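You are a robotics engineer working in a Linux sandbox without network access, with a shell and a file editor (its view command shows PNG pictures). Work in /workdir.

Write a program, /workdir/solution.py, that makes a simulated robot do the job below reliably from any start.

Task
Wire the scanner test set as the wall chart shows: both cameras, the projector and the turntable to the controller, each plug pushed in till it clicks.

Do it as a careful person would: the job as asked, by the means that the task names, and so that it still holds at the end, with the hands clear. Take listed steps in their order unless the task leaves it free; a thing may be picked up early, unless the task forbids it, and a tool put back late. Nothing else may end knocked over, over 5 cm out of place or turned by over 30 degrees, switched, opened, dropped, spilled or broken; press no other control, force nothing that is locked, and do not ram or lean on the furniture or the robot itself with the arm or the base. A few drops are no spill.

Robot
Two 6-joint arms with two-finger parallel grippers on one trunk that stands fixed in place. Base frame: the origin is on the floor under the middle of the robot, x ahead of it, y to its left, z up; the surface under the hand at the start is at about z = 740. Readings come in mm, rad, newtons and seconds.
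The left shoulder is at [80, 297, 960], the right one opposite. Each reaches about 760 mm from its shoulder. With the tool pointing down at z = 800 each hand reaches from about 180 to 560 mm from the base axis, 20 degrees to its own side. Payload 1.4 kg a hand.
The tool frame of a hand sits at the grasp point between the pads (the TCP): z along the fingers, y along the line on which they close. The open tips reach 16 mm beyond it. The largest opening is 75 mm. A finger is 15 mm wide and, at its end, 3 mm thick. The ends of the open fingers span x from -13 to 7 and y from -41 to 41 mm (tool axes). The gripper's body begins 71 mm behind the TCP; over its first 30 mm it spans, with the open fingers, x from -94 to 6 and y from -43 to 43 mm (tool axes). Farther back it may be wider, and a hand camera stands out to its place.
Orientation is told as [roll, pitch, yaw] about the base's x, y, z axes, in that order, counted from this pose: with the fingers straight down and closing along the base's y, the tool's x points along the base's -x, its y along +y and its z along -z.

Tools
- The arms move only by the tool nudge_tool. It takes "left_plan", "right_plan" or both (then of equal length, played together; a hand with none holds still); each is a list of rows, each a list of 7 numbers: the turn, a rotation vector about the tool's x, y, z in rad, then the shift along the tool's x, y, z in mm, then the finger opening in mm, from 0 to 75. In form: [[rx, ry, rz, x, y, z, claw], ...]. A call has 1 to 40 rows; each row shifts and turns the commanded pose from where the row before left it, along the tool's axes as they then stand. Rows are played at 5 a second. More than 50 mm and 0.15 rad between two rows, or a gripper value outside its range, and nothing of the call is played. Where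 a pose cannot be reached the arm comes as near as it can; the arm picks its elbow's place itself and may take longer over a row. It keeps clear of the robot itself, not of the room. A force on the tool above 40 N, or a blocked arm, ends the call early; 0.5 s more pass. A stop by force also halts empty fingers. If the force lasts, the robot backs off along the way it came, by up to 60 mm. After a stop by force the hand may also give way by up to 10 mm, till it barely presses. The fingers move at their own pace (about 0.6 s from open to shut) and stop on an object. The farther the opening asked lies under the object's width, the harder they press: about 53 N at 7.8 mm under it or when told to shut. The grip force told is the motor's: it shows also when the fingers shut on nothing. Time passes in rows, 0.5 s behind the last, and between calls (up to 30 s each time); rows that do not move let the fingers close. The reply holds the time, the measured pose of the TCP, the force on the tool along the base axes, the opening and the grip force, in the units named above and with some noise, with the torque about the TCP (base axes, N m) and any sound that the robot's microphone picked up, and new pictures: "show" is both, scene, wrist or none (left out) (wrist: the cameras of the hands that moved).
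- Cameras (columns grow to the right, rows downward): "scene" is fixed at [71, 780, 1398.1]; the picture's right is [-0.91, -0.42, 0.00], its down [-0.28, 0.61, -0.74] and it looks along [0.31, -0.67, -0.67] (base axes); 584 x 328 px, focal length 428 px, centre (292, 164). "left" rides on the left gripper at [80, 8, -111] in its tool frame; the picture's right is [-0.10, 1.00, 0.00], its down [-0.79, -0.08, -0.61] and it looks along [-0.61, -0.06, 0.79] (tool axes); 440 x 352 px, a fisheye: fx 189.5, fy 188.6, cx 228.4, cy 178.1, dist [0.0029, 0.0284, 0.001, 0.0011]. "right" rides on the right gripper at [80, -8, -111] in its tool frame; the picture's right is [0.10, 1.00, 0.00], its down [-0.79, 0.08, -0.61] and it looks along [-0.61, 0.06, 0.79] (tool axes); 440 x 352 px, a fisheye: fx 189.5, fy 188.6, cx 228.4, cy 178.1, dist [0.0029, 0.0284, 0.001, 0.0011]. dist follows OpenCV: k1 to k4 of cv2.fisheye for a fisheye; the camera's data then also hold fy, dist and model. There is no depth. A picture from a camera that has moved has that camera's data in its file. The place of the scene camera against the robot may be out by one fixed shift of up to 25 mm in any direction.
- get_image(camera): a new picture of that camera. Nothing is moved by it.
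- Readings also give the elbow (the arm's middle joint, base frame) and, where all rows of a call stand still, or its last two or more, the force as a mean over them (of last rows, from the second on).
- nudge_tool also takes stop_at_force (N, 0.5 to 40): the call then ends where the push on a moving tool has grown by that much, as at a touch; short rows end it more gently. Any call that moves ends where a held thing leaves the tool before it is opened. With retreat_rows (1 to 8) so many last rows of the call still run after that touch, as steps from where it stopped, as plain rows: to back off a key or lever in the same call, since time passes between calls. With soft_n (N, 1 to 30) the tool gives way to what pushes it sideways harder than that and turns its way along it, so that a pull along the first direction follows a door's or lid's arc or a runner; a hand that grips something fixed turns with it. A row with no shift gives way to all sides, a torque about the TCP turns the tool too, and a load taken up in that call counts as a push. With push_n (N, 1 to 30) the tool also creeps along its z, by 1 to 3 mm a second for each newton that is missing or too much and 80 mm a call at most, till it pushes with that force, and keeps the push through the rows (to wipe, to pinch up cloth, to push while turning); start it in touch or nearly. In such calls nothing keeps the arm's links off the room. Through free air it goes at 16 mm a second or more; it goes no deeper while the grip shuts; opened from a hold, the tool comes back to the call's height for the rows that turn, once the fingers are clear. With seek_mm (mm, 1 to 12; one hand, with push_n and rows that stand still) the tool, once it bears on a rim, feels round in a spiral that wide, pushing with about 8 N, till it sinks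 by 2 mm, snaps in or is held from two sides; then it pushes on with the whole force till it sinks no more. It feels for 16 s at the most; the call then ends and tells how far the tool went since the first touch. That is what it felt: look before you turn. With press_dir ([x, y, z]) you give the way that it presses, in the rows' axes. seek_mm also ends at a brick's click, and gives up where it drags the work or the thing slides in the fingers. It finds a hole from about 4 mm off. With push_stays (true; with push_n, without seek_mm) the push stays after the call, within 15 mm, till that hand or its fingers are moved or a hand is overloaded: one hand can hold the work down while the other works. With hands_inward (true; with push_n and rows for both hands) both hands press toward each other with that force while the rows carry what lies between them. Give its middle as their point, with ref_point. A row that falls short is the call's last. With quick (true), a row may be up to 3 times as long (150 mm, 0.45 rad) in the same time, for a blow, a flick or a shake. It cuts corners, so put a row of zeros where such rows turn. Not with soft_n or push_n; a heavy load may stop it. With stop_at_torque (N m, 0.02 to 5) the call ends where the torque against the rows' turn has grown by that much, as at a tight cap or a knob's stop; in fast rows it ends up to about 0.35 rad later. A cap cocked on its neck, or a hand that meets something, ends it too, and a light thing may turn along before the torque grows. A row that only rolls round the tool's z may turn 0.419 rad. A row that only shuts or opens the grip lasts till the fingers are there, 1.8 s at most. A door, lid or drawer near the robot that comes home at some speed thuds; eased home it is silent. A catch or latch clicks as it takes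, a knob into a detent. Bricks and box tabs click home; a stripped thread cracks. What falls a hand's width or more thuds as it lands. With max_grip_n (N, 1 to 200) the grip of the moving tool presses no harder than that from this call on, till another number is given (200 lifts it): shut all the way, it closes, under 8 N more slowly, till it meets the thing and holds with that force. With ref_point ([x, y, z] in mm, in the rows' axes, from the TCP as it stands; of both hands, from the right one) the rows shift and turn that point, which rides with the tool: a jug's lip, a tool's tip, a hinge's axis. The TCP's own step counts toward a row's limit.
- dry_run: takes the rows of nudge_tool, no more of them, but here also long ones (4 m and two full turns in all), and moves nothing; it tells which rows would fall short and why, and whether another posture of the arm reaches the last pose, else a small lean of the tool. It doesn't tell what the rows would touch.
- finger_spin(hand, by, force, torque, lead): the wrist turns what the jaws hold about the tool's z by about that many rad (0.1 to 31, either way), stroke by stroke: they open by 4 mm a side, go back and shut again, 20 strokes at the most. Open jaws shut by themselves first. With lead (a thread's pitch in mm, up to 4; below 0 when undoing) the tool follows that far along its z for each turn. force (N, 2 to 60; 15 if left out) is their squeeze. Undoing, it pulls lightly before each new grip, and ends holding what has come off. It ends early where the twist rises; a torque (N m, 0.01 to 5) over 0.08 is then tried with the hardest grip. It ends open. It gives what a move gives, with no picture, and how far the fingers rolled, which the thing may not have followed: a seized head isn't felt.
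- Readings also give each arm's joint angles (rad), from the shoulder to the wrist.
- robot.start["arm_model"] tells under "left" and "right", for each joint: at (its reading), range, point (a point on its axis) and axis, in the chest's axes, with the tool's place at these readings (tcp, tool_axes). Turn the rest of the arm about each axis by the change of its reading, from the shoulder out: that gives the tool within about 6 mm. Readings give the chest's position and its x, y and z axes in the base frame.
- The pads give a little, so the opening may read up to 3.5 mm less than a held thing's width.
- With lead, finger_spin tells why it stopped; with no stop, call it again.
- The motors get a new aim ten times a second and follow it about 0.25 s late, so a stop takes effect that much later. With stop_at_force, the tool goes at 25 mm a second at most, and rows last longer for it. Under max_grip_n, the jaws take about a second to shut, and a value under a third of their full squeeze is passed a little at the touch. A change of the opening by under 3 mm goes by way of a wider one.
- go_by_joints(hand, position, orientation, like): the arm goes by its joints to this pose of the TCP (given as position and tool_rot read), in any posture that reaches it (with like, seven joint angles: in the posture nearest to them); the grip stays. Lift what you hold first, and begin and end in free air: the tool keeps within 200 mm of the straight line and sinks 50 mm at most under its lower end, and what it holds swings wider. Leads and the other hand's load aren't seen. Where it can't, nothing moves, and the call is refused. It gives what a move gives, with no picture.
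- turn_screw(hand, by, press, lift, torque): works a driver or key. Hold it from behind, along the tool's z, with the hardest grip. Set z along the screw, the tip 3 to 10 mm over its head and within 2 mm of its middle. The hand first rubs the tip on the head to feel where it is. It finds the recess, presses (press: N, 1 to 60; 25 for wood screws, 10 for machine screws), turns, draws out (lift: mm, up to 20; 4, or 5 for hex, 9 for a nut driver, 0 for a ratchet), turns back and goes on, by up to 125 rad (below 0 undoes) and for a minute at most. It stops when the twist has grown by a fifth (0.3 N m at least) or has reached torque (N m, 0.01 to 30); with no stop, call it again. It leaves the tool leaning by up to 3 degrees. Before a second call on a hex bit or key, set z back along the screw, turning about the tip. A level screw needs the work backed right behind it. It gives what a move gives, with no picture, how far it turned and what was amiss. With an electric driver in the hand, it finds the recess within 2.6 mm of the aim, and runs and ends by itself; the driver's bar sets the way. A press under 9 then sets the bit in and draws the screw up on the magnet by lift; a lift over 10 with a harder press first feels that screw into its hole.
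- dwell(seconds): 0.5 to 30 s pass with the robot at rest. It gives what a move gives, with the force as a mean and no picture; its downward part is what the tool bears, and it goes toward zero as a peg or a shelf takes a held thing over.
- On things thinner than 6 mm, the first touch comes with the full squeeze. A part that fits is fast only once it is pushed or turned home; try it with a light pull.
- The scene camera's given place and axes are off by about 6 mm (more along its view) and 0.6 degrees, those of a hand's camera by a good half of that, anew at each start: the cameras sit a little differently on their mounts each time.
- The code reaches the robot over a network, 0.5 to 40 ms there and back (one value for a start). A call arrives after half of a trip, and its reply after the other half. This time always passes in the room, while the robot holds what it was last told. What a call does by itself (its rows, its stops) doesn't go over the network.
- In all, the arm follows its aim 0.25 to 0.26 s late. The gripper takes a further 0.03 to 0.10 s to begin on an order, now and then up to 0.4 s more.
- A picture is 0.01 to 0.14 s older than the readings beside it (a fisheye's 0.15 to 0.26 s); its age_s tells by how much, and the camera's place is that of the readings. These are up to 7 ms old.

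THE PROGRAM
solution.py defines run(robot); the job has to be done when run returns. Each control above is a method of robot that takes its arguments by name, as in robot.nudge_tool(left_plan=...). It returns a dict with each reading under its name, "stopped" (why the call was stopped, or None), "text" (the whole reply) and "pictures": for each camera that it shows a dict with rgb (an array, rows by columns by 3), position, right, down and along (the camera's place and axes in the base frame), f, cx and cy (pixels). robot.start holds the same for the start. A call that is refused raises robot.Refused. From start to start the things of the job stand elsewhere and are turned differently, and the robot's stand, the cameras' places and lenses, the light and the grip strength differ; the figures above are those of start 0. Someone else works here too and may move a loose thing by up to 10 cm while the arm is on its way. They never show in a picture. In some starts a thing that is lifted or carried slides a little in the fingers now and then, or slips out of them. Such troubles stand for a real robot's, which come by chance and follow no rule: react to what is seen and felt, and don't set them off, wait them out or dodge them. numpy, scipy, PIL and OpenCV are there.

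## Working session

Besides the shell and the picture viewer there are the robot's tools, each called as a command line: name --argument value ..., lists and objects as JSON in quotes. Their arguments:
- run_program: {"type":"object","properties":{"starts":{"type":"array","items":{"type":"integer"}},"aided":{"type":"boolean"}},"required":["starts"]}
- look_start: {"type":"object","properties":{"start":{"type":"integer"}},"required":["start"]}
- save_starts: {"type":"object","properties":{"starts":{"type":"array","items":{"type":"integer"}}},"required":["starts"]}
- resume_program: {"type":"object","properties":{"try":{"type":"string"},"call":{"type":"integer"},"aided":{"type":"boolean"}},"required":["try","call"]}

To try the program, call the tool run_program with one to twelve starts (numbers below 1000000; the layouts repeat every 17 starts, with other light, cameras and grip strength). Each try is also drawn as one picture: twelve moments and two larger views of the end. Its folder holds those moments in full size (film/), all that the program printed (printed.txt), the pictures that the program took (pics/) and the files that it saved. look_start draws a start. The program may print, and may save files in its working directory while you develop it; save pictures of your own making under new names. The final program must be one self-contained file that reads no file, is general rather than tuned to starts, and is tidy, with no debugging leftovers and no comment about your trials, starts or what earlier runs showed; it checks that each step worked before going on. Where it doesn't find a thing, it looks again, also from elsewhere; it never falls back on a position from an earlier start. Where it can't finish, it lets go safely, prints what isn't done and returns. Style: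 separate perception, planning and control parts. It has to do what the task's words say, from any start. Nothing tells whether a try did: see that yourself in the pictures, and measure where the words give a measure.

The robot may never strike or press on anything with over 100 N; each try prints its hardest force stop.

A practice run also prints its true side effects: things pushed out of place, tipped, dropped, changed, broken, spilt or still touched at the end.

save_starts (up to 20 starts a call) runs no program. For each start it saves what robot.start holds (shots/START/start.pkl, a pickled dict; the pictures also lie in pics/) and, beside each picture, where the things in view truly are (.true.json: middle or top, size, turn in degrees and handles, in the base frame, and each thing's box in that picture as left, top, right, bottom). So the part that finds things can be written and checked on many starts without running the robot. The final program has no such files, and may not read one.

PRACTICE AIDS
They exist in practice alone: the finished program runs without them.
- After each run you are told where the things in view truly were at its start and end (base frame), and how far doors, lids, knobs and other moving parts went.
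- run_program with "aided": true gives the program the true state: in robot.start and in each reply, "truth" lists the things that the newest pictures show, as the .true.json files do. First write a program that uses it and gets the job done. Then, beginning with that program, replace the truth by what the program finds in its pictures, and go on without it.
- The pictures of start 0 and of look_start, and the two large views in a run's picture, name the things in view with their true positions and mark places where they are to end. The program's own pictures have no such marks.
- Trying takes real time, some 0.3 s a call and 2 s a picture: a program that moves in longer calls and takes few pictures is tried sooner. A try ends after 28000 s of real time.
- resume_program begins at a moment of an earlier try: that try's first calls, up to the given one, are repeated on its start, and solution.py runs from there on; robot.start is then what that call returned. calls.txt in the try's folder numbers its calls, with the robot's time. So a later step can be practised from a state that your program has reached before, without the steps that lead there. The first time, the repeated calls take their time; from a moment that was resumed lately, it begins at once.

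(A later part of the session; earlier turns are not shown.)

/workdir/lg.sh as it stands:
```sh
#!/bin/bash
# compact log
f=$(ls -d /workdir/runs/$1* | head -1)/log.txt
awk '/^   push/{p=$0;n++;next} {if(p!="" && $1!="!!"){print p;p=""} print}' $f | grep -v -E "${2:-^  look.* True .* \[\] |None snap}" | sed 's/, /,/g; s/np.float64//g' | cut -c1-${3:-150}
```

run_program --starts '[0,13]' --aided true

```text
start 0: the program ran to its end; ended at 320 s after 293 calls; force stops 0; side effects: none; picture: runs/013_start0/film.png
truly, at the start (base frame, mm): green data lead middle [253.0, 310.0, 743.0]; green data plug middle [355.0, 146.0, 748.0], turned -89.0 degrees; green data plug middle [347.0, 478.0, 748.0], turned -89.0 degrees; grey trigger lead middle [347.0, 279.0, 744.0]; grey trigger plug middle [410.0, 210.0, 748.0], turned -91.0 degrees; grey trigger plug middle [411.0, 346.0, 748.0], turned -91.0 degrees; red drive lead middle [310.0, -44.0, 744.0]; red drive plug middle [371.0, 26.0, 748.0], turned -88.0 degrees; red drive plug middle [375.0, -110.0, 748.0], turned -88.0 degrees; green data lead middle [235.0, -33.0, 743.0]; green data plug middle [370.0, 104.0, 748.0], turned -104.0 degrees; green data plug middle [290.0, -218.0, 748.0], turned -104.0 degrees; small turntable middle [525.0, -97.0, 787.0], turned -85.0 degrees; fringe projector middle [524.0, 327.0, 795.0], turned -96.0 degrees; scan controller middle [520.0, 127.0, 784.0], turned -89.0 degrees; black camera middle [529.0, -240.0, 795.0], turned -90.0 degrees
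truly, at the end (base frame, mm): green data lead middle [353.0, 323.0, 759.0]; green data plug middle [449.0, 154.0, 780.0], turned -89.0 degrees; green data plug middle [441.0, 482.0, 781.0], turned -100.0 degrees; grey trigger lead middle [384.0, 275.0, 775.0]; grey trigger plug middle [447.0, 210.0, 780.0], turned -89.0 degrees; grey trigger plug middle [452.0, 334.0, 780.0], turned -96.0 degrees; red drive lead middle [391.0, -34.0, 776.0]; red drive plug middle [449.0, 42.0, 780.0], turned -88.0 degrees; red drive plug middle [453.0, -103.0, 780.0], turned -85.0 degrees; green data lead middle [362.0, -73.0, 758.0]; green data plug middle [450.0, 98.0, 780.0], turned -89.0 degrees; green data plug middle [458.0, -241.0, 781.0], turned -89.0 degrees; red camera middle [511.0, 469.0, 795.0], turned -101.0 degrees; fringe projector middle [524.0, 327.0, 795.0], turned -96.0 degrees; black camera middle [529.0, -240.0, 795.0], turned -90.0 degrees; camera lens middle [340.0, -615.0, 765.0], turned -90.0 degrees
All eight plugs are home.

start 13: the program ran to its end; ended at 329 s after 301 calls; force stops 0; side effects: none; picture: runs/013_start13/film.png
truly, at the start (base frame, mm): green data lead middle [248.0, 211.0, 743.0]; green data plug middle [307.0, 28.0, 748.0], turned -103.0 degrees; green data plug middle [380.0, 352.0, 748.0], turned -103.0 degrees; grey trigger lead middle [335.0, 254.0, 744.0]; grey trigger plug middle [358.0, 163.0, 748.0], turned -119.0 degrees; grey trigger plug middle [424.0, 282.0, 748.0], turned -119.0 degrees; red drive lead middle [332.0, -174.0, 744.0]; red drive plug middle [403.0, -114.0, 748.0], turned -97.0 degrees; red drive plug middle [386.0, -249.0, 748.0], turned -97.0 degrees; green data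 lead middle [283.0, -151.0, 743.0]; green data plug middle [403.0, 20.0, 748.0], turned -98.0 degrees; green data plug middle [359.0, -309.0, 748.0], turned -97.0 degrees; small turntable middle [513.0, -198.0, 787.0], turned -87.0 degrees; scan controller middle [507.0, 24.0, 784.0], turned -91.0 degrees; black camera middle [523.0, -318.0, 795.0], turned -94.0 degrees; fringe projector middle [527.0, 243.0, 795.0], turned -94.0 degrees
truly, at the end (base frame, mm): green data lead middle [350.0, 219.0, 759.0]; green data plug middle [437.0, 54.0, 781.0], turned -91.0 degrees; green data plug middle [459.0, 380.0, 780.0], turned -90.0 degrees; grey trigger lead middle [383.0, 183.0, 777.0]; grey trigger plug middle [436.0, 110.0, 780.0], turned -92.0 degrees; grey trigger plug middle [455.0, 248.0, 781.0], turned -94.0 degrees; red drive lead middle [376.0, -132.0, 776.0]; red drive plug middle [433.0, -59.0, 780.0], turned -90.0 degrees; red drive plug middle [440.0, -202.0, 780.0], turned -87.0 degrees; green data lead middle [343.0, -177.0, 758.0]; green data plug middle [436.0, -2.0, 780.0], turned -91.0 degrees; green data plug middle [452.0, -314.0, 781.0], turned -92.0 degrees; black camera middle [523.0, -318.0, 795.0], turned -94.0 degrees; red camera middle [529.0, 380.0, 795.0], turned -90.0 degrees; small turntable middle [513.0, -198.0, 787.0], turned -87.0 degrees; fringe projector middle [527.0, 243.0, 795.0], turned -94.0 degrees
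All eight plugs are home.
```

```bash
cd /workdir; cp solution.py dev/sol_013.py; ./lg.sh 013_start13 '^  look.* True .* \[\] |None snap|follow|locate|down' 135
```

```text
  look 2 r True [-3.9,-10.8,-2.5,-4.4,3.9,0.3] 544 0.89 ['turntable'] 1.2s call 22
green [(0.94,'378,348,-14'),(0.93,'342,-312,-10'),(0.83,'393,15,-11'),(0.8,'297,24,-18'),(0.53,'240,301,-104')]
grey [(0.84,'422,277,-26'),(0.8,'354,158,-31')]
red [(0.91,'390,-118,-7'),(0.85,'370,-253,-10')]
pairing [7.]
pairing [6.7]
pairing [35.8 44.6]
== grey plug for LIGHT on the controller 354,158,-31 call 33
   gripped 17.2 [-4.7,0.0,-2.3,0.0,0.9,0.0] est [-75.0,41.4,-32.4,0.4,-0.1,-26.8] true [-72.9,40.9,-32.0,0.0,0.0,-27.0]
   held 0.6 [0.4,-0.1,0.4,-0.0,-1.9,0.3] | 0.61 [1.7,-0.1,-0.1,-0.0,-2.8,0.4]
   tip [-16.4,-0.3,4.6,-0.4,-2.8,-0.1] true [-15.0,0.3,2.5,-0.0,1.0,0.0] 
   held 0.56 [0.5,-0.2,0.6,-0.1,-1.4,0.2] | 0.58 [2.5,-0.3,-0.3,-0.1,-2.7,0.1]
   tip [-4.6,-2.3,1.1,-0.2,0.4,-0.4] true [-3.0,-1.5,2.0,0.0,-2.0,0.0] 
   push 11 [10.2,0.7,1.7,-0.1,-0.4,0.2] [-19.7   4.7   4.5] 17.2
   seated? LIGHT controller 0.71 [-0.5,0.2,0.0,-0.3,-0.6,0.4]
== grey plug for LIGHT on the projector 423,276,-31 call 59
   gripped 17.2 [-3.4,0.0,-1.7,0.0,0.7,0.0] est [-30.0,9.2,-32.3,-4.5,0.2,15.4] true [-29.9,8.9,-31.0,0.0,0.0,16.0]
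   held 0.55 [-0.2,0.2,-0.1,-0.1,-1.0,0.8] | 0.56 [-1.3,0.2,0.3,-0.1,-1.0,0.8]
   tip [-14.5,-2.1,5.1,-0.2,-2.2,0.5] true [-14.6,-2.2,4.0,-0.0,2.0,1.0] 
   held 0.5 [-0.3,0.1,-0.1,-0.0,-2.3,0.6] | 0.58 [-6.3,-0.0,0.6,0.0,-8.5,0.3]
   tip [-5.5,-1.5,0.3,0.2,-1.2,-0.4] true [-6.6,-2.1,0.0,0.0,0.0,0.0] 
   push 11 [12.6,-0.0,2.2,-0.2,-0.5,0.1] [-21.6   2.4   5.1] 17.2
   seated? LIGHT projector 0.85 [-0.9,-0.1,0.2,-0.0,-0.9,0.3]
== red plug for DRIVE on the controller 390,-118,-7 call 88
   gripped 17.0 [-2.9,0.0,-2.0,0.0,0.4,0.0] est [-19.9,-56.8,-32.9,3.3,0.7,-5.8] true [-19.8,-55.7,-31.0,0.0,0.0,-6.0]
   held 0.7 [0.3,-0.0,0.3,0.2,-1.6,-0.1] | 0.7 [-0.4,-0.1,0.7,0.3,-1.7,-0.1]
   tip [-17.3,-2.8,2.2,0.2,-2.1,-0.8] true [-17.5,-1.7,1.5,-0.0,1.0,0.0] 
   held 0.73 [0.3,-0.0,0.4,0.2,-2.0,0.0] | 0.73 [-0.3,-0.0,0.7,0.2,-2.0,0.0]
   tip [-5.6,1.6,2.0,0.0,-0.6,0.3] true [-5.6,1.9,2.5,0.0,-1.0,1.0] 
   push 11 [13.7,-2.8,1.7,-0.4,-0.8,-0.4] [-20.7  -8.7   4. ] 17.0
   seated? DRIVE controller 0.82 [-0.5,0.0,0.0,-0.0,-0.1,-0.3]
== red plug for DRIVE on the turntable 371,-255,-8 call 115
   gripped 17.2 [-1.1,0.0,-1.7,0.0,0.3,0.0] est [-51.2,-19.8,-33.1,0.1,0.1,-29.8] true [-52.1,-20.8,-32.0,0.0,0.0,-29.0]
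   held 0.69 [-0.3,-0.1,0.8,-0.2,-0.9,-0.2] | 0.69 [0.2,0.0,-0.2,-0.4,-5.0,-0.4]
   tip [-15.7,0.3,4.7,0.2,-1.7,-0.1] true [-16.2,-0.4,4.5,-0.0,1.0,1.0] 
   held 0.7 [-0.3,-0.1,0.7,-0.3,-0.9,-0.1] | 0.68 [-1.8,-0.2,1.3,-0.2,-0.6,-0.1]
   tip [-3.7,1.7,1.0,-0.0,-0.3,0.5] true [-5.1,1.5,1.5,0.0,-1.0,2.0] 
   push 11 [13.2,-1.5,2.0,-0.3,-0.7,-0.2] [-19.5  -1.8   3.4] 17.2
   seated? DRIVE turntable 0.83 [-0.8,0.2,0.1,-0.0,-0.4,-1.0]
== green plug for CAM B on the controller 393,15,-11 call 144
   gripped 17.2 [-4.0,0.0,-2.1,0.0,1.0,0.0] est [-22.1,15.1,-32.2,-2.2,-0.1,-6.7] true [-20.6,15.6,-32.0,0.0,0.0,-7.0]
   held 0.61 [0.5,0.3,0.3,0.0,-0.1,0.7] | 0.64 [3.9,0.0,-1.1,0.1,-1.8,0.3]
   tip [-18.1,4.3,-0.9,0.2,0.2,1.0] true [-18.1,4.2,-0.5,0.0,-1.0,0.0] 
   held 0.58 [0.4,0.2,0.3,0.0,0.1,0.4] | 0.62 [2.1,-0.1,-2.0,-0.0,-8.4,0.1]
   tip [-5.6,-1.4,0.3,-0.1,0.2,-0.1] true [-5.0,-1.1,1.0,0.0,0.0,-1.0] 
   push 17 [4.9,0.8,0.8,0.2,-0.2,0.1] [-25.3   5.8   3.4] 17.2
   held 0.61 [0.4,0.0,0.3,-0.0,0.2,0.5] | 0.61 [1.2,-0.0,0.0,-0.0,-0.0,0.4]
   tip [-0.5,-1.7,-1.6,0.3,0.7,-0.5] true [-0.0,-1.0,-0.5,-0.0,-1.0,-1.0] 
   pull 0 [-9.9  0.4 -8.2] [ 5.4 -5.3 -2.8]
   held 0.61 [0.3,0.3,0.4,-0.1,0.0,0.9] | 0.61 [4.8,-0.1,-1.4,0.1,-2.3,0.4]
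   tip [-4.9,0.0,-1.7,-0.2,0.0,0.3] true [-5.0,-0.1,-2.0,0.0,0.0,-1.0] 
   push 11 [15.8,1.1,0.9,-0.1,-0.8,0.2] [-19.6   5.8   7.4] 17.2
   seated? CAM B controller 0.86 [-0.4,0.3,-0.0,-0.0,-0.4,-1.0]
== green plug for CAM B on the black camera 342,-312,-10 call 189
   gripped 17.2 [-1.5,0.0,-1.4,0.0,0.3,0.0] est [-80.7,-1.2,-32.8,2.2,0.6,-0.5] true [-79.7,-2.9,-32.0,0.0,0.0,1.0]
   held 0.57 [-0.3,-0.2,0.9,-0.1,-2.4,-0.2] | 0.58 [2.4,0.1,-0.2,-0.3,-4.5,-0.3]
   tip [-21.4,-2.2,1.1,0.1,-2.1,-0.6] true [-20.5,-2.7,0.0,0.0,0.0,1.0] 
   held 0.67 [-0.8,-0.1,0.5,-0.2,-4.0,-0.6] | 0.7 [-2.5,-0.2,1.2,-0.0,-4.4,-0.4]
   tip [-5.4,-0.6,0.4,-0.2,-1.8,-0.3] true [-4.7,-0.1,1.0,0.0,-2.0,2.0] 
   push 11 [14.8,-0.7,2.3,-0.1,-0.3,-0.2] [-22.9   0.2   4.5] 17.2
   seated? CAM B black camera 0.83 [-1.0,-0.2,0.1,-0.4,-0.4,0.4]
== green plug for CAM A on the controller 298,23,-17 call 216
   lay at 345,24,-3 grasp pitch 10
   gripped 17.0 [-0.9,0.0,-0.4,0.0,0.3,0.0] est [-119.4,-32.7,-32.0,-0.8,-0.0,-10.2] true [-118.0,-31.6,-32.0,0.0,0.0,-10.0]
== green plug for CAM A on the controller 345,24,-3 call 242
   gripped 17.2 [-3.9,0.0,-1.7,0.0,0.8,0.0] est [-69.0,-30.1,-32.8,-0.7,-0.1,-4.1] true [-69.6,-28.7,-32.0,0.0,0.0,-4.0]
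   held 0.59 [0.3,-0.2,0.0,0.2,-1.5,-0.1] | 0.59 [1.5,-0.3,-0.5,0.2,-2.9,-0.2]
   tip [-18.1,-0.6,1.5,0.2,-1.4,-0.4] true [-18.0,0.2,2.0,0.0,0.0,0.0] 
   held 0.59 [0.4,-0.2,0.1,0.2,-1.1,0.0] | 0.59 [2.8,-0.2,-0.9,0.1,-2.2,0.1]
   tip [-4.7,-0.9,0.4,-0.3,-0.1,0.2] true [-6.0,0.4,1.5,0.0,-1.0,0.0] 
   push 12.5 [17.7,0.1,1.3,-0.1,-0.5,0.3] [-21.3   5.3   3.1] 17.0
   seated? CAM A controller 0.86 [0.1,0.1,0.0,-0.1,0.2,0.4]
== green plug for CAM A on the red camera 378,348,-14 call 269
  look 60 l True [1.5,0.2,-0.2,0.1,-0.4,0.3] 350 0.94 ['black camera'] 0.1s call 278
   gripped 17.2 [-3.0,0.0,-0.9,0.0,0.6,0.0] est [-66.8,-32.9,-32.8,0.1,0.1,-9.6] true [-65.9,-31.6,-32.0,0.0,0.0,-9.0]
   held 0.51 [0.2,-0.1,0.7,0.2,-0.8,-0.0] | 0.57 [5.2,-0.2,-1.3,0.1,-3.5,-0.3]
   tip [-18.4,-2.7,0.9,0.3,-0.7,-0.7] true [-17.5,-2.0,1.0,0.0,0.0,0.0] 
   held 0.49 [-0.1,-0.2,0.6,0.1,-0.2,0.0] | 0.52 [-0.6,-0.2,0.9,0.0,-0.1,0.0]
   tip [-5.3,0.1,0.1,0.0,0.3,0.1] true [-4.5,0.0,1.5,0.0,-1.0,0.0] 
   push 11 [15.1,-0.4,1.4,0.1,-0.5,-0.3] [-20.   -1.5   1. ] 17.2
   seated? CAM A red camera 0.87 [-0.5,0.2,0.1,-0.1,-0.8,-0.1]
   seated? LIGHT controller 0.59 [-0.3,0.1,-0.1,-0.1,-0.6,-0.7]
   seated? LIGHT projector 0.87 [0.2,0.3,0.1,0.0,0.7,-0.4]
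   seated? CAM A controller 0.73 [-0.6,-0.2,0.1,0.1,-0.2,-0.2]
   seated? CAM A red camera 0.66 [-1.1,0.2,0.3,-0.1,-0.2,-0.3]
   seated? DRIVE controller 0.8 [-0.6,0.0,-0.0,-0.0,-0.0,0.2]
   seated? DRIVE turntable 0.83 [-0.3,-0.0,-0.0,-0.1,-0.2,-0.4]
   seated? CAM B controller 0.69 [-0.8,0.0,-0.0,-0.1,-0.3,0.2]
   seated? CAM B black camera 0.73 [-1.3,-0.5,0.6,0.0,0.3,0.7]
real 484 cpu 23
```

```bash
cd /workdir && wc -l src/*.py solution.py && cat src/70_task.py
```

```text
    78 src/10_geometry.py
    35 src/15_chain.py
   142 src/20_models.py
   167 src/30_view.py
   227 src/40_world.py
   151 src/45_plugs.py
   149 src/50_plan.py
   146 src/60_hand.py
   346 src/70_task.py
  1503 solution.py
  2944 total
# ============================================================================
# The job
# ============================================================================

WALL_POSES = ((430, 450, 340, 55), (400, 520, 380, 65, 15), (430, 380, 400, 70))
DEVICE_LOOKS = ((350, 130, 190, 45), (390, 300, 130, 45), (340, 40, 170, 40), (320, 220, 240, 45))
BENCH_LOOKS = (((330, 110, 150, 10), (330, 340, 150, 10)),
               ((370, 20, 150, 30), (370, 220, 150, 30), (370, 430, 150, 30)),
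               ((300, 60, 200, 5), (300, 280, 200, 5), (310, 480, 200, 5)))
PLUG_WIDTH = 17.1   # what the opening reads with a plug held
PUSHES = (1, 2, 3, 4.5, 7, 9, 11, 12.5, 14, 15.5, 17)   # N
AIM_OFFSETS = ((0, 0), (0, -1.8), (0, 1.8), (1.5, 0), (-1.5, 0), (0, -3.6), (0, 3.6))


class Setback(Exception):
    """A step did not work; the text says which."""


class Cell:
    """The robot's two hands and what it knows of the bench."""

    def __init__(self, robot):
        arms = {side: ArmModel(robot.start, side) for side in SIDES}
        self.hands = {side: Hand(robot, side, arm) for side, arm in arms.items()}
        self.world = World(arms)
        self.plugs = []

    def look(self, hand, held=()):
        view = hand.view()
        seated = [(plug.seat(self.world), plug.kind.box) for plug in self.plugs if plug.seated]
        view.placed = self.world.observe(view, hand.side, hand.joints, [*seated, *held])
        if view.placed:
            hand.trim = view.camera @ inverse(hand.model.tool(hand.joints) @ hand.model.mount)
        return view

    def travel(self, hand, goal):
        if distance(goal, hand.tool) > 60:
            hand.trim = np.eye(4)
        hand.move(*route(hand.tool, goal), step=35)

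    def park(self, *sides):
        for side in sides:
            if distance(parking(side), self.hands[side].tool) > 40:
                self.travel(self.hands[side], parking(side))

    def take(self, side):
        """One hand, with the other out of its way."""
        self.park(*SIDES.keys() - {side})
        return self.hands[side]

    def look_from(self, side, tool):
        hand = self.take(side)
        self.travel(hand, tool)
        return self.look(hand)

    def calibrate(self, hand):
        """Finds the camera's place on the hand, holding the fingers up against the wall."""
        for place in WALL_POSES:
            hand.move(mirrored(hand.side, *place), step=40)
            shots = []
            for opening in (75, GRASP_OPENING, PLUG_WIDTH):
                hand.grip(opening)
                shots.append((hand.width, hand.picture()))
            if hand.model.calibrate_mount(shots):
                return
        raise Setback(f"the {hand.side} hand's camera does not show its fingers")

    def survey(self):
        """Finds the devices and the plugs, and settles which plug goes where."""
        for side in SIDES:
            placed = 0
            for place in DEVICE_LOOKS:
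                if placed < 2:
                    placed += self.look_from(side, mirrored(side, *place)).placed
        views, sightings = [], {colour: [] for colour in PLUG_TYPES}
        for places in BENCH_LOOKS:
            for side, place in itertools.product(reversed(SIDES), places):
                view = self.look_from(side, mirrored(side, *place))
                if view.placed:
                    views.append(view)
                    for colour, kind in PLUG_TYPES.items():
                        sightings[colour] = distinct(sightings[colour] + find_lying_plugs(view, self.world, kind))
            for c, f in sightings.items(): log(c, [(round(float(s.score), 2), pl(s.frame)) for s in f])  # DEV
            missing = [name for name in DEVICES if name not in self.world.frames]
            missing += [f"a {colour} plug" for colour, found in sightings.items()
                        if sum(sighting.score > 0.68 for sighting in found) < len(sockets_for(colour))]
            if not missing:
                break
        else:
            raise Setback("not found: " + ", ".join(missing))
        for colour in dict.fromkeys(colour for _, colour, _ in WIRING):
            frames = [sighting.frame for sighting in sightings[colour][:len(sockets_for(colour))]]
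            kind = PLUG_TYPES[colour]
            self.plugs += plan_plugs(self.world, kind, frames, cable_distances(views, kind, frames))

    def locate(self, view, plug, reach):
        """Updates the loose plugs of this one's kind from a picture. Tells whether this one was seen."""
        loose = [other for other in self.plugs if other.kind is plug.kind and not other.seated]
        found = find_lying_plugs(view, self.world, plug.kind)
        log('   locate', pl(plug.frame), [(round(float(s.score), 2), pl(s.frame)) for s in found])  # DEV
        seen = match_sightings(loose, found, reach)
        stuck = find_socketed_plug(view, plug.kind, plug.seat(self.world))
        if plug not in seen and stuck.score > 0.6:
            seen[plug] = stuck.frame
        for other, frame in seen.items():
            if other is plug or distance(other.frame, frame) < 40:
                other.frame = frame
        return plug in seen

    def search(self, plug):
        """Looks for a plug from farther off."""
        for aside, reach in ((0, 150), (-90, 200), (90, 200), (-200, 400), (200, 400)):
            y = np.clip(plug.frame[1, 3] + aside, -480, 480)
            for x, pitch in ((370, 35), (320, 10)):
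                if self.locate(self.look_from(sides_for(y)[0], leaning((x, y, BENCH_Z + 150), pitch)), plug, reach):
                    return
        raise Setback("it is nowhere to be seen")

    def choose_grasp(self, plug):
        seat = plug.seat(self.world)
        for side in sides_for(plug.frame[1, 3] + seat[1, 3]):
            hand = self.take(side)
            for grasp in (GRASP, *STEEP_GRASPS):
                if hand.reaches(above(plug.frame, grasp), plug.frame @ grasp):
                    return hand, grasp
        raise Setback("it lies out of reach")

    def approach(self, plug):
        """Brings a hand over the plug, wherever it is by now."""
        for _ in range(5):
            hand, grasp = self.choose_grasp(plug)
            expected, hand.opening = plug.frame, GRASP_OPENING
            self.travel(hand, above(plug.frame, grasp))
            if not self.locate(self.look(hand), plug, 130):
                self.search(plug)
            elif distance(expected, plug.frame) < 12 and abs(yaw_of(inverse(expected) @ plug.frame)) < 0.3:
                if hand.reaches(above(plug.frame, grasp), plug.frame @ grasp):
                    return hand, grasp
        raise Setback("the hand did not get over it")

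    def bring_forward(self, hand, plug, grasp):
        """Lays a plug where it can be grasped for plugging in."""
        x, y = plug.frame[:2, 3]
        view = self.look_from(hand.side, leaning((max(x + 20, 330), y, TRAVEL_Z), 30))
        ahead = yaw_of(plug.seat(self.world))
        while x < 420 and not hand.reaches(lying(x - 15, y, ahead) @ GRASP):
            x += 12
        turn = yaw_of(inverse(plug.frame) @ plug.seat(self.world))
        for left_to_turn in (0, 0.35 * turn, 0.65 * turn):
            spot = laying_spots(view, self.world, plug, grasp, lying(x, y, ahead - left_to_turn))[0]
            if hand.reaches(above(plug.frame, grasp), laying_pose(spot, inverse(grasp)) @ grasp):
                log('   lay at', pl(spot), 'grasp pitch', round(57.3 * np.arcsin(grasp[0, 2])))  # DEV
                self.travel(hand, above(plug.frame, grasp))
                HeldPlug(self, hand, plug, grasp).lay_down(spot)
                return
        raise Setback("there is no place to lay it")

    def let_go(self, hand):
        hand.relax()
        hand.grip(GRASP_OPENING)
        hand.move(pose((0, 0, 36)) @ hand.tool, step=10, learn=False)

    def is_seated(self, view, plug):
        seat = plug.seat(self.world)
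        score, frame = find_socketed_plug(view, plug.kind, seat)
        log('   seated?', plug.label, plug.device, round(float(score), 2), rel(seat, frame))  # DEV
        return score > 0.5 and distance(frame, seat) < 3.5

    def connect(self, plug):
        log('==', plug, pl(plug.frame), 'call', CALLS[0]); checkpoint(self)  # DEV
        hand, grasp = self.approach(plug)
        if grasp is not GRASP:
            self.bring_forward(hand, plug, grasp)
            return
        origin = lying(*plug.frame[:2, 3], yaw_of(plug.frame))
        held = HeldPlug(self, hand, plug, grasp)
        if not held.plug_in():
            held.lay_down(origin)
            raise Setback("it did not click")
        self.let_go(hand)
        plug.seated = self.is_seated(self.look(hand), plug)
        if not plug.seated:
            raise Setback("it clicked, but is not seen in its socket")

    def inspect(self):
        """Looks at every seated plug once more; from close by if there is any doubt."""
        for side in SIDES:
            near = [plug for plug in self.plugs if plug.seated
                    and sides_for(plug.seat(self.world)[1, 3] - self.world.frames["controller"][1, 3])[0] == side]
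            if near:
                x, y, _ = np.mean([plug.seat(self.world)[:3, 3] for plug in near], axis=0)
                view = self.look_from(side, leaning((x - 60, y, TRAVEL_Z), 45))
                for plug in [plug for plug in near if not self.is_seated(view, plug)]:
                    plug.seated = self.is_seated(self.look_from(side, above(plug.seat(self.world), GRASP)), plug)

    def let_all_go(self):
        for hand in self.hands.values():
            if hand.opening == 0:
                self.let_go(hand)

    def wire(self):
        for _ in range(3):
            for plug, _ in itertools.product(self.plugs, range(5)):
                try:
                    if not plug.seated:
                        self.connect(plug)
                except Setback as setback:
                    print(f"{plug}: {setback}")
                    log('   SETBACK', setback)  # DEV
                    self.let_all_go()
            self.inspect()
            if all(plug.seated for plug in self.plugs):
                return


class HeldPlug:
    """A plug in a hand. Making one picks the plug up, from just above it."""

    def __init__(self, cell, hand, plug, grasp):
        self.cell, self.world, self.hand, self.plug = cell, cell.world, hand, plug
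        hand.move(above(plug.frame, grasp, 18), step=8)
        score, frame = follow_plug(cell.look(hand), plug.kind, plug.frame)
        log('   follow', round(float(score), 2), rel(plug.frame, frame))  # DEV
        if score < PLUG_SCORE_LIMIT:
            raise Setback("it is no longer where it was")
        plug.frame = frame
        for _ in range(3):
            hand.move(frame @ grasp, step=5, learn=False)
            miss = carry(inverse(frame), hand.tool[:3, 3]) - grasp[:3, 3]
            log('   down', miss.round(1), hand.force)  # DEV
            if (abs(miss) < (2.5, 3, 1.5)).all():
                break
        hand.grip(0)
        if abs(hand.width - PLUG_WIDTH) > 1.2:
            raise Setback(f"the fingers closed to {hand.width} mm, which is not its width")
        cell.look(hand, [(frame, plug.kind.box)])
        x, _, z, _, pitch, _ = twist_between(np.eye(4), grasp @ inverse(hand.tool) @ frame)
        self.hold = self.settled_hold = inverse(grasp) @ pose((x, 0, z), (0, pitch, 0))
        log('   gripped', hand.width, rel(inverse(grasp), self.hold), 'est', rel(plug.socket(self.world), self.frame @ plug.kind.tip), 'true', true_tip(plug, frame))  # DEV

    @property
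    def frame(self):
        return self.hand.tool @ self.hold

    @property
    def tip(self):
        """The end of the plug's nose in the axes of its socket."""
        return (inverse(self.plug.socket(self.world)) @ self.frame @ self.plug.kind.tip)[:3, 3]

    def tool_for(self, depth, offset=(0, 0)):
        return self.plug.socket(self.world) @ pose((depth, *offset)) @ inverse(self.hold @ self.plug.kind.tip)

    def check(self):
        self.plug.frame = lying(*self.frame[:2, 3], yaw_of(self.frame))
        if self.hand.width < PLUG_WIDTH - 4 or "left the" in str(self.hand.reply["stopped"]):
            raise Setback("it slipped out of the fingers")

    def measure(self):
        """Looks at the socket and at how the plug sits in the fingers."""
        self.check()
        hand, kind = self.hand, self.plug.kind
        view = self.cell.look(hand, [(self.frame, kind.box)])
        frame, slid = find_held_plug(view, kind, hand.tool @ self.settled_hold)
        view.rec.update(plug=frame, prior=hand.tool @ self.settled_hold, kind=kind.colour, end=(self.plug.device, self.plug.label))  # DEV
        self.hold = inverse(hand.tool) @ frame
        if slid:
            self.settled_hold = self.hold
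        log('   tip', rel(self.plug.socket(self.world), frame @ kind.tip), 'true', true_tip(self.plug, frame), 'SLID' * slid)  # DEV

    def carry_to(self, goal):
        frames = carry_route(self.world, self.plug, self.hold, self.cell.plugs, self.frame, goal)
        self.hand.move(*(frame @ inverse(self.hold) for frame in frames), step=12)
        self.check()

    def lay_down(self, spot):
        goal = laying_pose(spot, self.hold)
        self.carry_to(pose((0, 0, 6)) @ goal)
        self.hand.move(goal @ inverse(self.hold), step=4, learn=False)
        self.check()
        self.cell.let_go(self.hand)

    def line_up(self, offset):
        """Brings the nose to just before the socket, looking on the way."""
        for _ in range(5):
            depth, aside = self.tip[0], np.linalg.norm(self.tip[1:] - offset)
            if depth > -9 and aside < 4:
                return True
            if depth > -35 and aside < 15:
                self.hand.move(self.tool_for(-5 if aside < 7 else -12, offset), step=4, learn=depth < -12)
            else:
                self.carry_to(self.tool_for(-20) @ self.hold)
            self.measure()
        return False

    def push(self, offset):
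        """Pushes harder step by step, keeping the plug in line, till it clicks."""
        hand, correction = self.hand, np.zeros(6)
        hand.clicked = False
        if self.tip[0] < -2:
            hand.move(self.tool_for(-1, offset), step=3, learn=False)
        for force in PUSHES:
            depth = self.tip[0]
            correction += 0.6 * (hand.joints_for(self.tool_for(depth, offset)) - hand.joints)
            bend = hand.bend(force * self.plug.socket(self.world)[:3, 0], (self.hold @ self.plug.kind.tip)[:3, 3])
            done = hand.follow([hand.joints_for(self.tool_for(depth + 2, offset))], correction + bend, learn=False)
            log('   push', force, rel(self.plug.socket(self.world), self.frame @ self.plug.kind.tip), hand.force, hand.width)  # DEV
            self.check()
            if hand.clicked or not done or self.tip[0] > self.plug.kind.nose + 22:
                break
        hand.relax()
        self.world.loosen(self.plug.device, (8, 4, 0.08))
        return hand.clicked

    def plug_in(self):
        """Tells whether the plug has latched: it clicked, or it is home and withstands a light pull."""
        for offset in AIM_OFFSETS:
            if not self.line_up(offset):
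                return False
            if self.push(offset):
                return True
            self.measure()
            hand = self.hand
            for pull in (0, 2, 4):
                if self.tip[0] > -4:
                    bend = hand.bend(-pull * self.frame[:3, 0], (self.hold @ self.plug.kind.tip)[:3, 3])
                    hand.follow([hand.joints_for(self.frame @ pose((-8, 0, 0)) @ inverse(self.hold))], bend, learn=False)
                    log('   pull', pull, self.tip.round(1), hand.force)  # DEV
            if hand.clicked or self.tip[0] > self.plug.kind.nose - 4:
                return True
            hand.move(self.tool_for(-14, offset), step=4, learn=False)
        return False


def run(robot):
    cell = Cell(robot)
    try:
        for hand in cell.hands.values():
            cell.calibrate(hand)
        cell.survey()
        cell.wire()
    except (Setback, robot.Refused) as trouble:
        print("Stopped early:", trouble)
    cell.let_all_go()
    cell.park(*SIDES)
    undone = [str(plug) for plug in cell.plugs if not plug.seated] if cell.plugs else ["all plugs"]
    print("Not done: " + "; ".join(undone) if undone else "All eight plugs are home.")
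```

```bash
cd /workdir && cat src/60_hand.py && cat dev/hook.py && cat mk.sh lg.sh
```

```text
# ============================================================================
# Control
# ============================================================================

JOINT_LAG = np.array([6.5, 20, 19, 18, 14, 13]) / 1000      # rad by which friction holds each joint back
JOINT_SLACK = np.array([1.0, 1.0, 1.0, 1.5, 2, 4]) / 1000   # rad that are not worth a correction
JOINT_PLAY = np.array([3, 0, 0, 1, 2.5, 2.5]) / 1000        # rad by which a driving motor is ahead of its link
JOINT_STIFFNESS = np.array([80, 80, 80, 9, 9, 9]) * 1000.0  # N mm per rad


def interpolate(start, end, step, turn=0.07):
    twist = twist_between(start, end)
    count = int(max(np.linalg.norm(twist[:3]) / step, np.linalg.norm(twist[3:]) / turn)) + 1
    return list(moved(start, np.arange(1, count + 1)[:, None] / count * twist))


class Hand:
    """Moves one arm to true poses, leading each joint by the lag that friction and load cause."""

    def __init__(self, robot, side, model):
        self.robot, self.side, self.model = robot, side, model
        self.lag, self.sag = JOINT_LAG.copy(), np.zeros(6)
        self.trim = np.eye(4)
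        self.opening = 75.0
        self.aim = None
        self.clicked = False
        self._read(robot.start)

    def _read(self, reply):
        chain = self.model.chain
        joints = np.array(reply[self.side + "_joint angles"])[chain.used]
        turn = Rotation.from_euler("xyz", reply[self.side + "_tool_rot"]).as_rotvec()
        tool, jacobian = chain.forward_with_jacobian(joints)
        miss = twist_between(tool, pose(reply[self.side + "_position"], turn) @ TOOL_DOWN)
        weight = 0.0006 / np.array([0.15] * 3 + [0.001] * 3)
        system = np.vstack([jacobian * weight[:, None], np.eye(6)])
        motors = joints + np.linalg.lstsq(system, np.r_[miss * weight, np.zeros(6)], rcond=None)[0]
        if self.aim is None or reply["stopped"]:
            self.aim = motors
        self.joints = motors - JOINT_PLAY * np.tanh(2 * (self.aim - motors) / JOINT_LAG)
        self.width = reply[self.side + "_width"]
        self.force = np.array(reply[self.side + "_contact_force"])
        self.reply = reply
        self._listen(reply)

    def _listen(self, reply):
        self.clicked |= any(sound in str(reply.get("heard")) for sound in ("snap", "click"))

    @property
    def tool(self):
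        return self.trim @ self.model.tool(self.joints)

    def joints_for(self, tool, near=None):
        return self.model.joints_for(inverse(self.trim) @ tool, self.joints if near is None else near)

    def _rows(self, tools):
        """Rows that take the commanded pose through these poses."""
        steps = inverse([self.model.chain.forward(self.aim), *tools[:-1]]) @ np.array(tools)
        return [[*turn_of(step).tolist(), *step[:3, 3].tolist(), float(self.opening)] for step in steps]

    def reaches(self, *tools):
        """Whether the arm can go through these poses, with room to spare for leading its joints."""
        chain, joints, aims = self.model.chain, self.joints, []
        for tool in (*route(self.tool, tools[0]), *tools[1:], pose((-15, 0, -8)) @ tools[-1]):
            joints = self.joints_for(tool, joints)
            if chain.margin(joints) < 0.06 or distance(self.trim @ self.model.tool(joints), tool) > 1:
                return False
            aims.append(chain.forward(joints))
        return "fall short" not in self.robot.dry_run(**{self.side + "_plan": self._rows(aims)})["text"]

    def play(self, aims):
        """Sends joint aims as rows. Tells whether all were played."""
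        chain = self.model.chain
        aims = np.clip(aims, chain.limits[:, 0] + 0.02, chain.limits[:, 1] - 0.02)
        tools = [chain.forward(self.aim)]
        for aim in aims:
            tools += interpolate(tools[-1], chain.forward(aim), 48, 0.14)
        rows, self.aim = self._rows(tools[1:]), aims[-1]
        for first in range(0, len(rows), 40):
            self._read(self.robot.nudge_tool(**{self.side + "_plan": rows[first:first + 40]}))
            if self.reply["stopped"]:
                return False
            if "out of reach" in self.reply["text"]:
                self._aim_here()
                return False
        return True

    def _aim_here(self):
        """Makes the commanded pose known again after a row fell short."""
        here = self.reply
        self.aim = np.array(here[self.side + "_joint angles"])[self.model.chain.used]
        try:
            self._read(self.robot.go_by_joints(hand=self.side, position=here[self.side + "_position"],
                                               orientation=here[self.side + "_tool_rot"],
                                               like=here[self.side + "_joint angles"]))
        except self.robot.Refused:
            self._read(here)

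    def follow(self, path, extra=0.0, learn=True):
        """Runs through joint positions, each joint led in the direction in which it has to go."""
        start, aims, heading, at = self.joints, [], np.zeros(6), self.joints.copy()
        for joints in path:
            going = abs(joints - at) > JOINT_SLACK
            heading[going], at[going] = np.sign(joints - at)[going], joints[going]
            aims.append(joints + self.sag + (self.lag + JOINT_PLAY) * heading)
        aims = np.array(aims) + extra
        done = self.play([*aims, aims[-1]])
        if done and learn:
            short = np.clip(path[-1] - self.joints, -JOINT_LAG, JOINT_LAG) * abs(heading)
            slid = (self.joints - start) * heading > 0.004
            self.sag = np.clip(self.sag + 0.4 * short, -2 * JOINT_LAG, 2 * JOINT_LAG)
            self.lag = np.clip(self.lag + 0.2 * short * heading * slid, 0.3 * JOINT_LAG, 1.8 * JOINT_LAG)
        return done

    def move(self, *waypoints, step=20, learn=True):
        path, joints, last = [], self.joints, self.tool
        for waypoint in waypoints:
            for tool in interpolate(last, waypoint, step):
                joints = self.joints_for(tool, joints)
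                path.append(joints)
            last = waypoint
        return self.follow(path, learn=learn)

    def bend(self, force, point):
        """The lead of the joints that makes a point of the tool push with this force."""
        tool, jacobian = self.model.chain.forward_with_jacobian(self.joints + self.model.error[:6])
        return jacobian.T @ np.r_[force, np.cross(tool[:3, :3] @ point, force)] / JOINT_STIFFNESS

    def relax(self):
        """Takes away all push, staying in place."""
        self.play(np.linspace(self.aim, self.joints + self.sag, 5)[1:])

    def grip(self, opening):
        self.opening = opening
        self.play([self.joints + self.sag] * 3)

    def picture(self):
        reply = self.robot.get_image(camera=self.side)
        self._listen(reply)
        return reply["pictures"][self.side]["rgb"]

    def view(self):
        model = self.model
        return View(self.picture(), model.lens, self.tool @ model.mount, model.mask(self.width))




import pickle, time, traceback, builtins, sys, copy
np.set_printoptions(suppress=True,linewidth=200)
_f=open('log.txt','w'); VIEWS=[]; CALLS=[0]; TRUTH={}; MOVES=[]; T0=time.time()
def log(*a): builtins.print(*a,file=_f,flush=True)
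def tw(t): return (np.asarray(t)*[1,1,1,57.3,57.3,57.3]).round(1).tolist()
def rel(a,b): return tw(twist_between(np.eye(4),inverse(a)@b))
def pl(f): return '%.0f,%.0f,%.0f'%(f[0,3],f[1,3],57.3*yaw_of(f))
TN=dict(zip(DEVICES,['red camera','fringe projector','scan controller','small turntable','black camera']))
def true_tip(plug,frame):
    try:
        d=TRUTH[TN[plug.device]];S=pose((*d['centre'][:2],740),(0,0,np.radians(d['yaw']+90)))@pose((-54,0,0))@DEVICES[plug.device].socket(plug.label)
        t=min([t for t in TRUTH['last'] if 'plug' in t['name'] and plug.kind.colour in t['name']],key=lambda t:np.linalg.norm(t['centre']-frame[:3,3]))
        P=pose(t['centre'],(0,0,np.radians(t['yaw']+90)))@pose(turn=(0,np.radians(t['tilt']-90),0))@pose(((15-plug.kind.nose)/2,0,0))
        return rel(S,P@plug.kind.tip)
    except Exception: return None
class Spy:
    def __init__(s,r): s.r=r;s.start=r.start;s.Refused=r.Refused
    def __getattr__(s,n):
        def f(**k):
            CALLS[0]+=1;r=getattr(s.r,n)(**k)
            if r.get('truth') and n=='get_image': TRUTH.update({t['name']:t for t in r['truth']});TRUTH['last']=r['truth']
            if r.get('stopped') or r.get('heard'): log('   !!',CALLS[0],r.get('stopped'),r.get('heard'))
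            if n=='nudge_tool':
                x=[q for q in r if not q.startswith(('left_','right_','chest','left joints','right joints')) and q not in('text','pictures','time_s','truth','stopped','heard','taken','stops so far') and not q.startswith('stopped in')]
                if x: log('   ??',CALLS[0],{q:r[q] for q in x})
            return r
        return f
_look=Cell.look
def look(self,h,*a,**k):
    c0=h.tool@h.model.mount;t=time.process_time();v=_look(self,h,*a,**k)
    log('  look',len(VIEWS),h.side[0],v.placed,tw(twist_between(c0,v.camera)),v.fit.hits,round(v.fit.share,2),v.fit.lost,'%.1fs'%(time.process_time()-t),'call',CALLS[0])
    VIEWS.append(dict(side=h.side,rgb=v.rgb.clip(0,255).astype(np.uint8),camera=v.camera,c0=c0,placed=v.placed,mount=h.model.mount,frames=dict(self.world.frames),width=h.width,mask=np.packbits(h.model.mask(h.width)),joints=h.joints,aim=h.aim,truth=TRUTH.get('last'),call=CALLS[0],error=h.model.error,seated=[(p.device,p.label) for p in self.plugs if p.seated]));v.rec=VIEWS[-1]
    return v
Cell.look=look
_follow=Hand.follow
def follow(self,path,*a,**k):
    q0=self.joints;r=_follow(self,path,*a,**k);MOVES.append(dict(side=self.side,q0=q0,path=np.array(path),aim=self.aim,q=self.joints,lag=self.lag,sag=self.sag,free=not a,call=CALLS[0]));return r
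Hand.follow=follow
def checkpoint(job):
    S=dict(world={k:v for k,v in job.world.__dict__.items() if k in('covariance','frames','postures')},arms={s:{k:v for k,v in a.__dict__.items() if k in('mount','masks','error')} for s,a in job.world.arms.items()},
      hands={s:{k:v for k,v in h.__dict__.items() if k in('lag','sag','trim','opening','aim','joints','width')} for s,h in job.hands.items()},plugs=[{**p.__dict__,'kind':p.kind.colour} for p in job.plugs])
    import gzip;pickle.dump(S,gzip.open('state%d.gz'%CALLS[0],'wb',1))
_run=run
def run(robot):
    spy=Spy(robot)
    try:
        if RESUME:
            import gzip;S=pickle.load(gzip.open('/workdir/runs/%s/state%d.gz'%RESUME));spy.start=pickle.load(open('/workdir/runs/%s/start.pkl'%RESUME[0],'rb'));CALLS[0]=RESUME[1]
        pickle.dump(dict(spy.start),open('start.pkl','wb'))
        if RESUME:
            job=Cell(spy);job.world.__dict__.update(S['world'])
            for s in SIDES: job.world.arms[s].__dict__.update(S['arms'][s]);job.hands[s].__dict__.update(S['hands'][s])
            for d in S['plugs']:
                p=Plug(PLUG_TYPES[d.pop('kind')],d['frame'],d['device'],d['label']);p.__dict__.update(d);job.plugs.append(p)
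            job.wire();job.park(*SIDES)
        else: _run(spy)
    except Exception: log(traceback.format_exc()[-900:]);builtins.print('EXC')
    log('real',round(time.time()-T0),'cpu',round(time.process_time()))
    pickle.dump(VIEWS,open('views.pkl','wb'));pickle.dump(MOVES,open('moves.pkl','wb'))
#!/bin/bash
cd /workdir
if [ "$1" = final ]; then cat src/*.py | grep -v '# DEV$' > solution.py
else cat src/*.py dev/hook.py > solution.py; if [ -n "$1" ]; then echo "RESUME=('$1',$2)"; else echo "RESUME=None"; fi >> solution.py; fi
python -m py_compile solution.py
#!/bin/bash
# compact log
f=$(ls -d /workdir/runs/$1* | head -1)/log.txt
awk '/^   push/{p=$0;n++;next} {if(p!="" && $1!="!!"){print p;p=""} print}' $f | grep -v -E "${2:-^  look.* True .* \[\] |None snap}" | sed 's/, /,/g; s/np.float64//g' | cut -c1-${3:-150}
```

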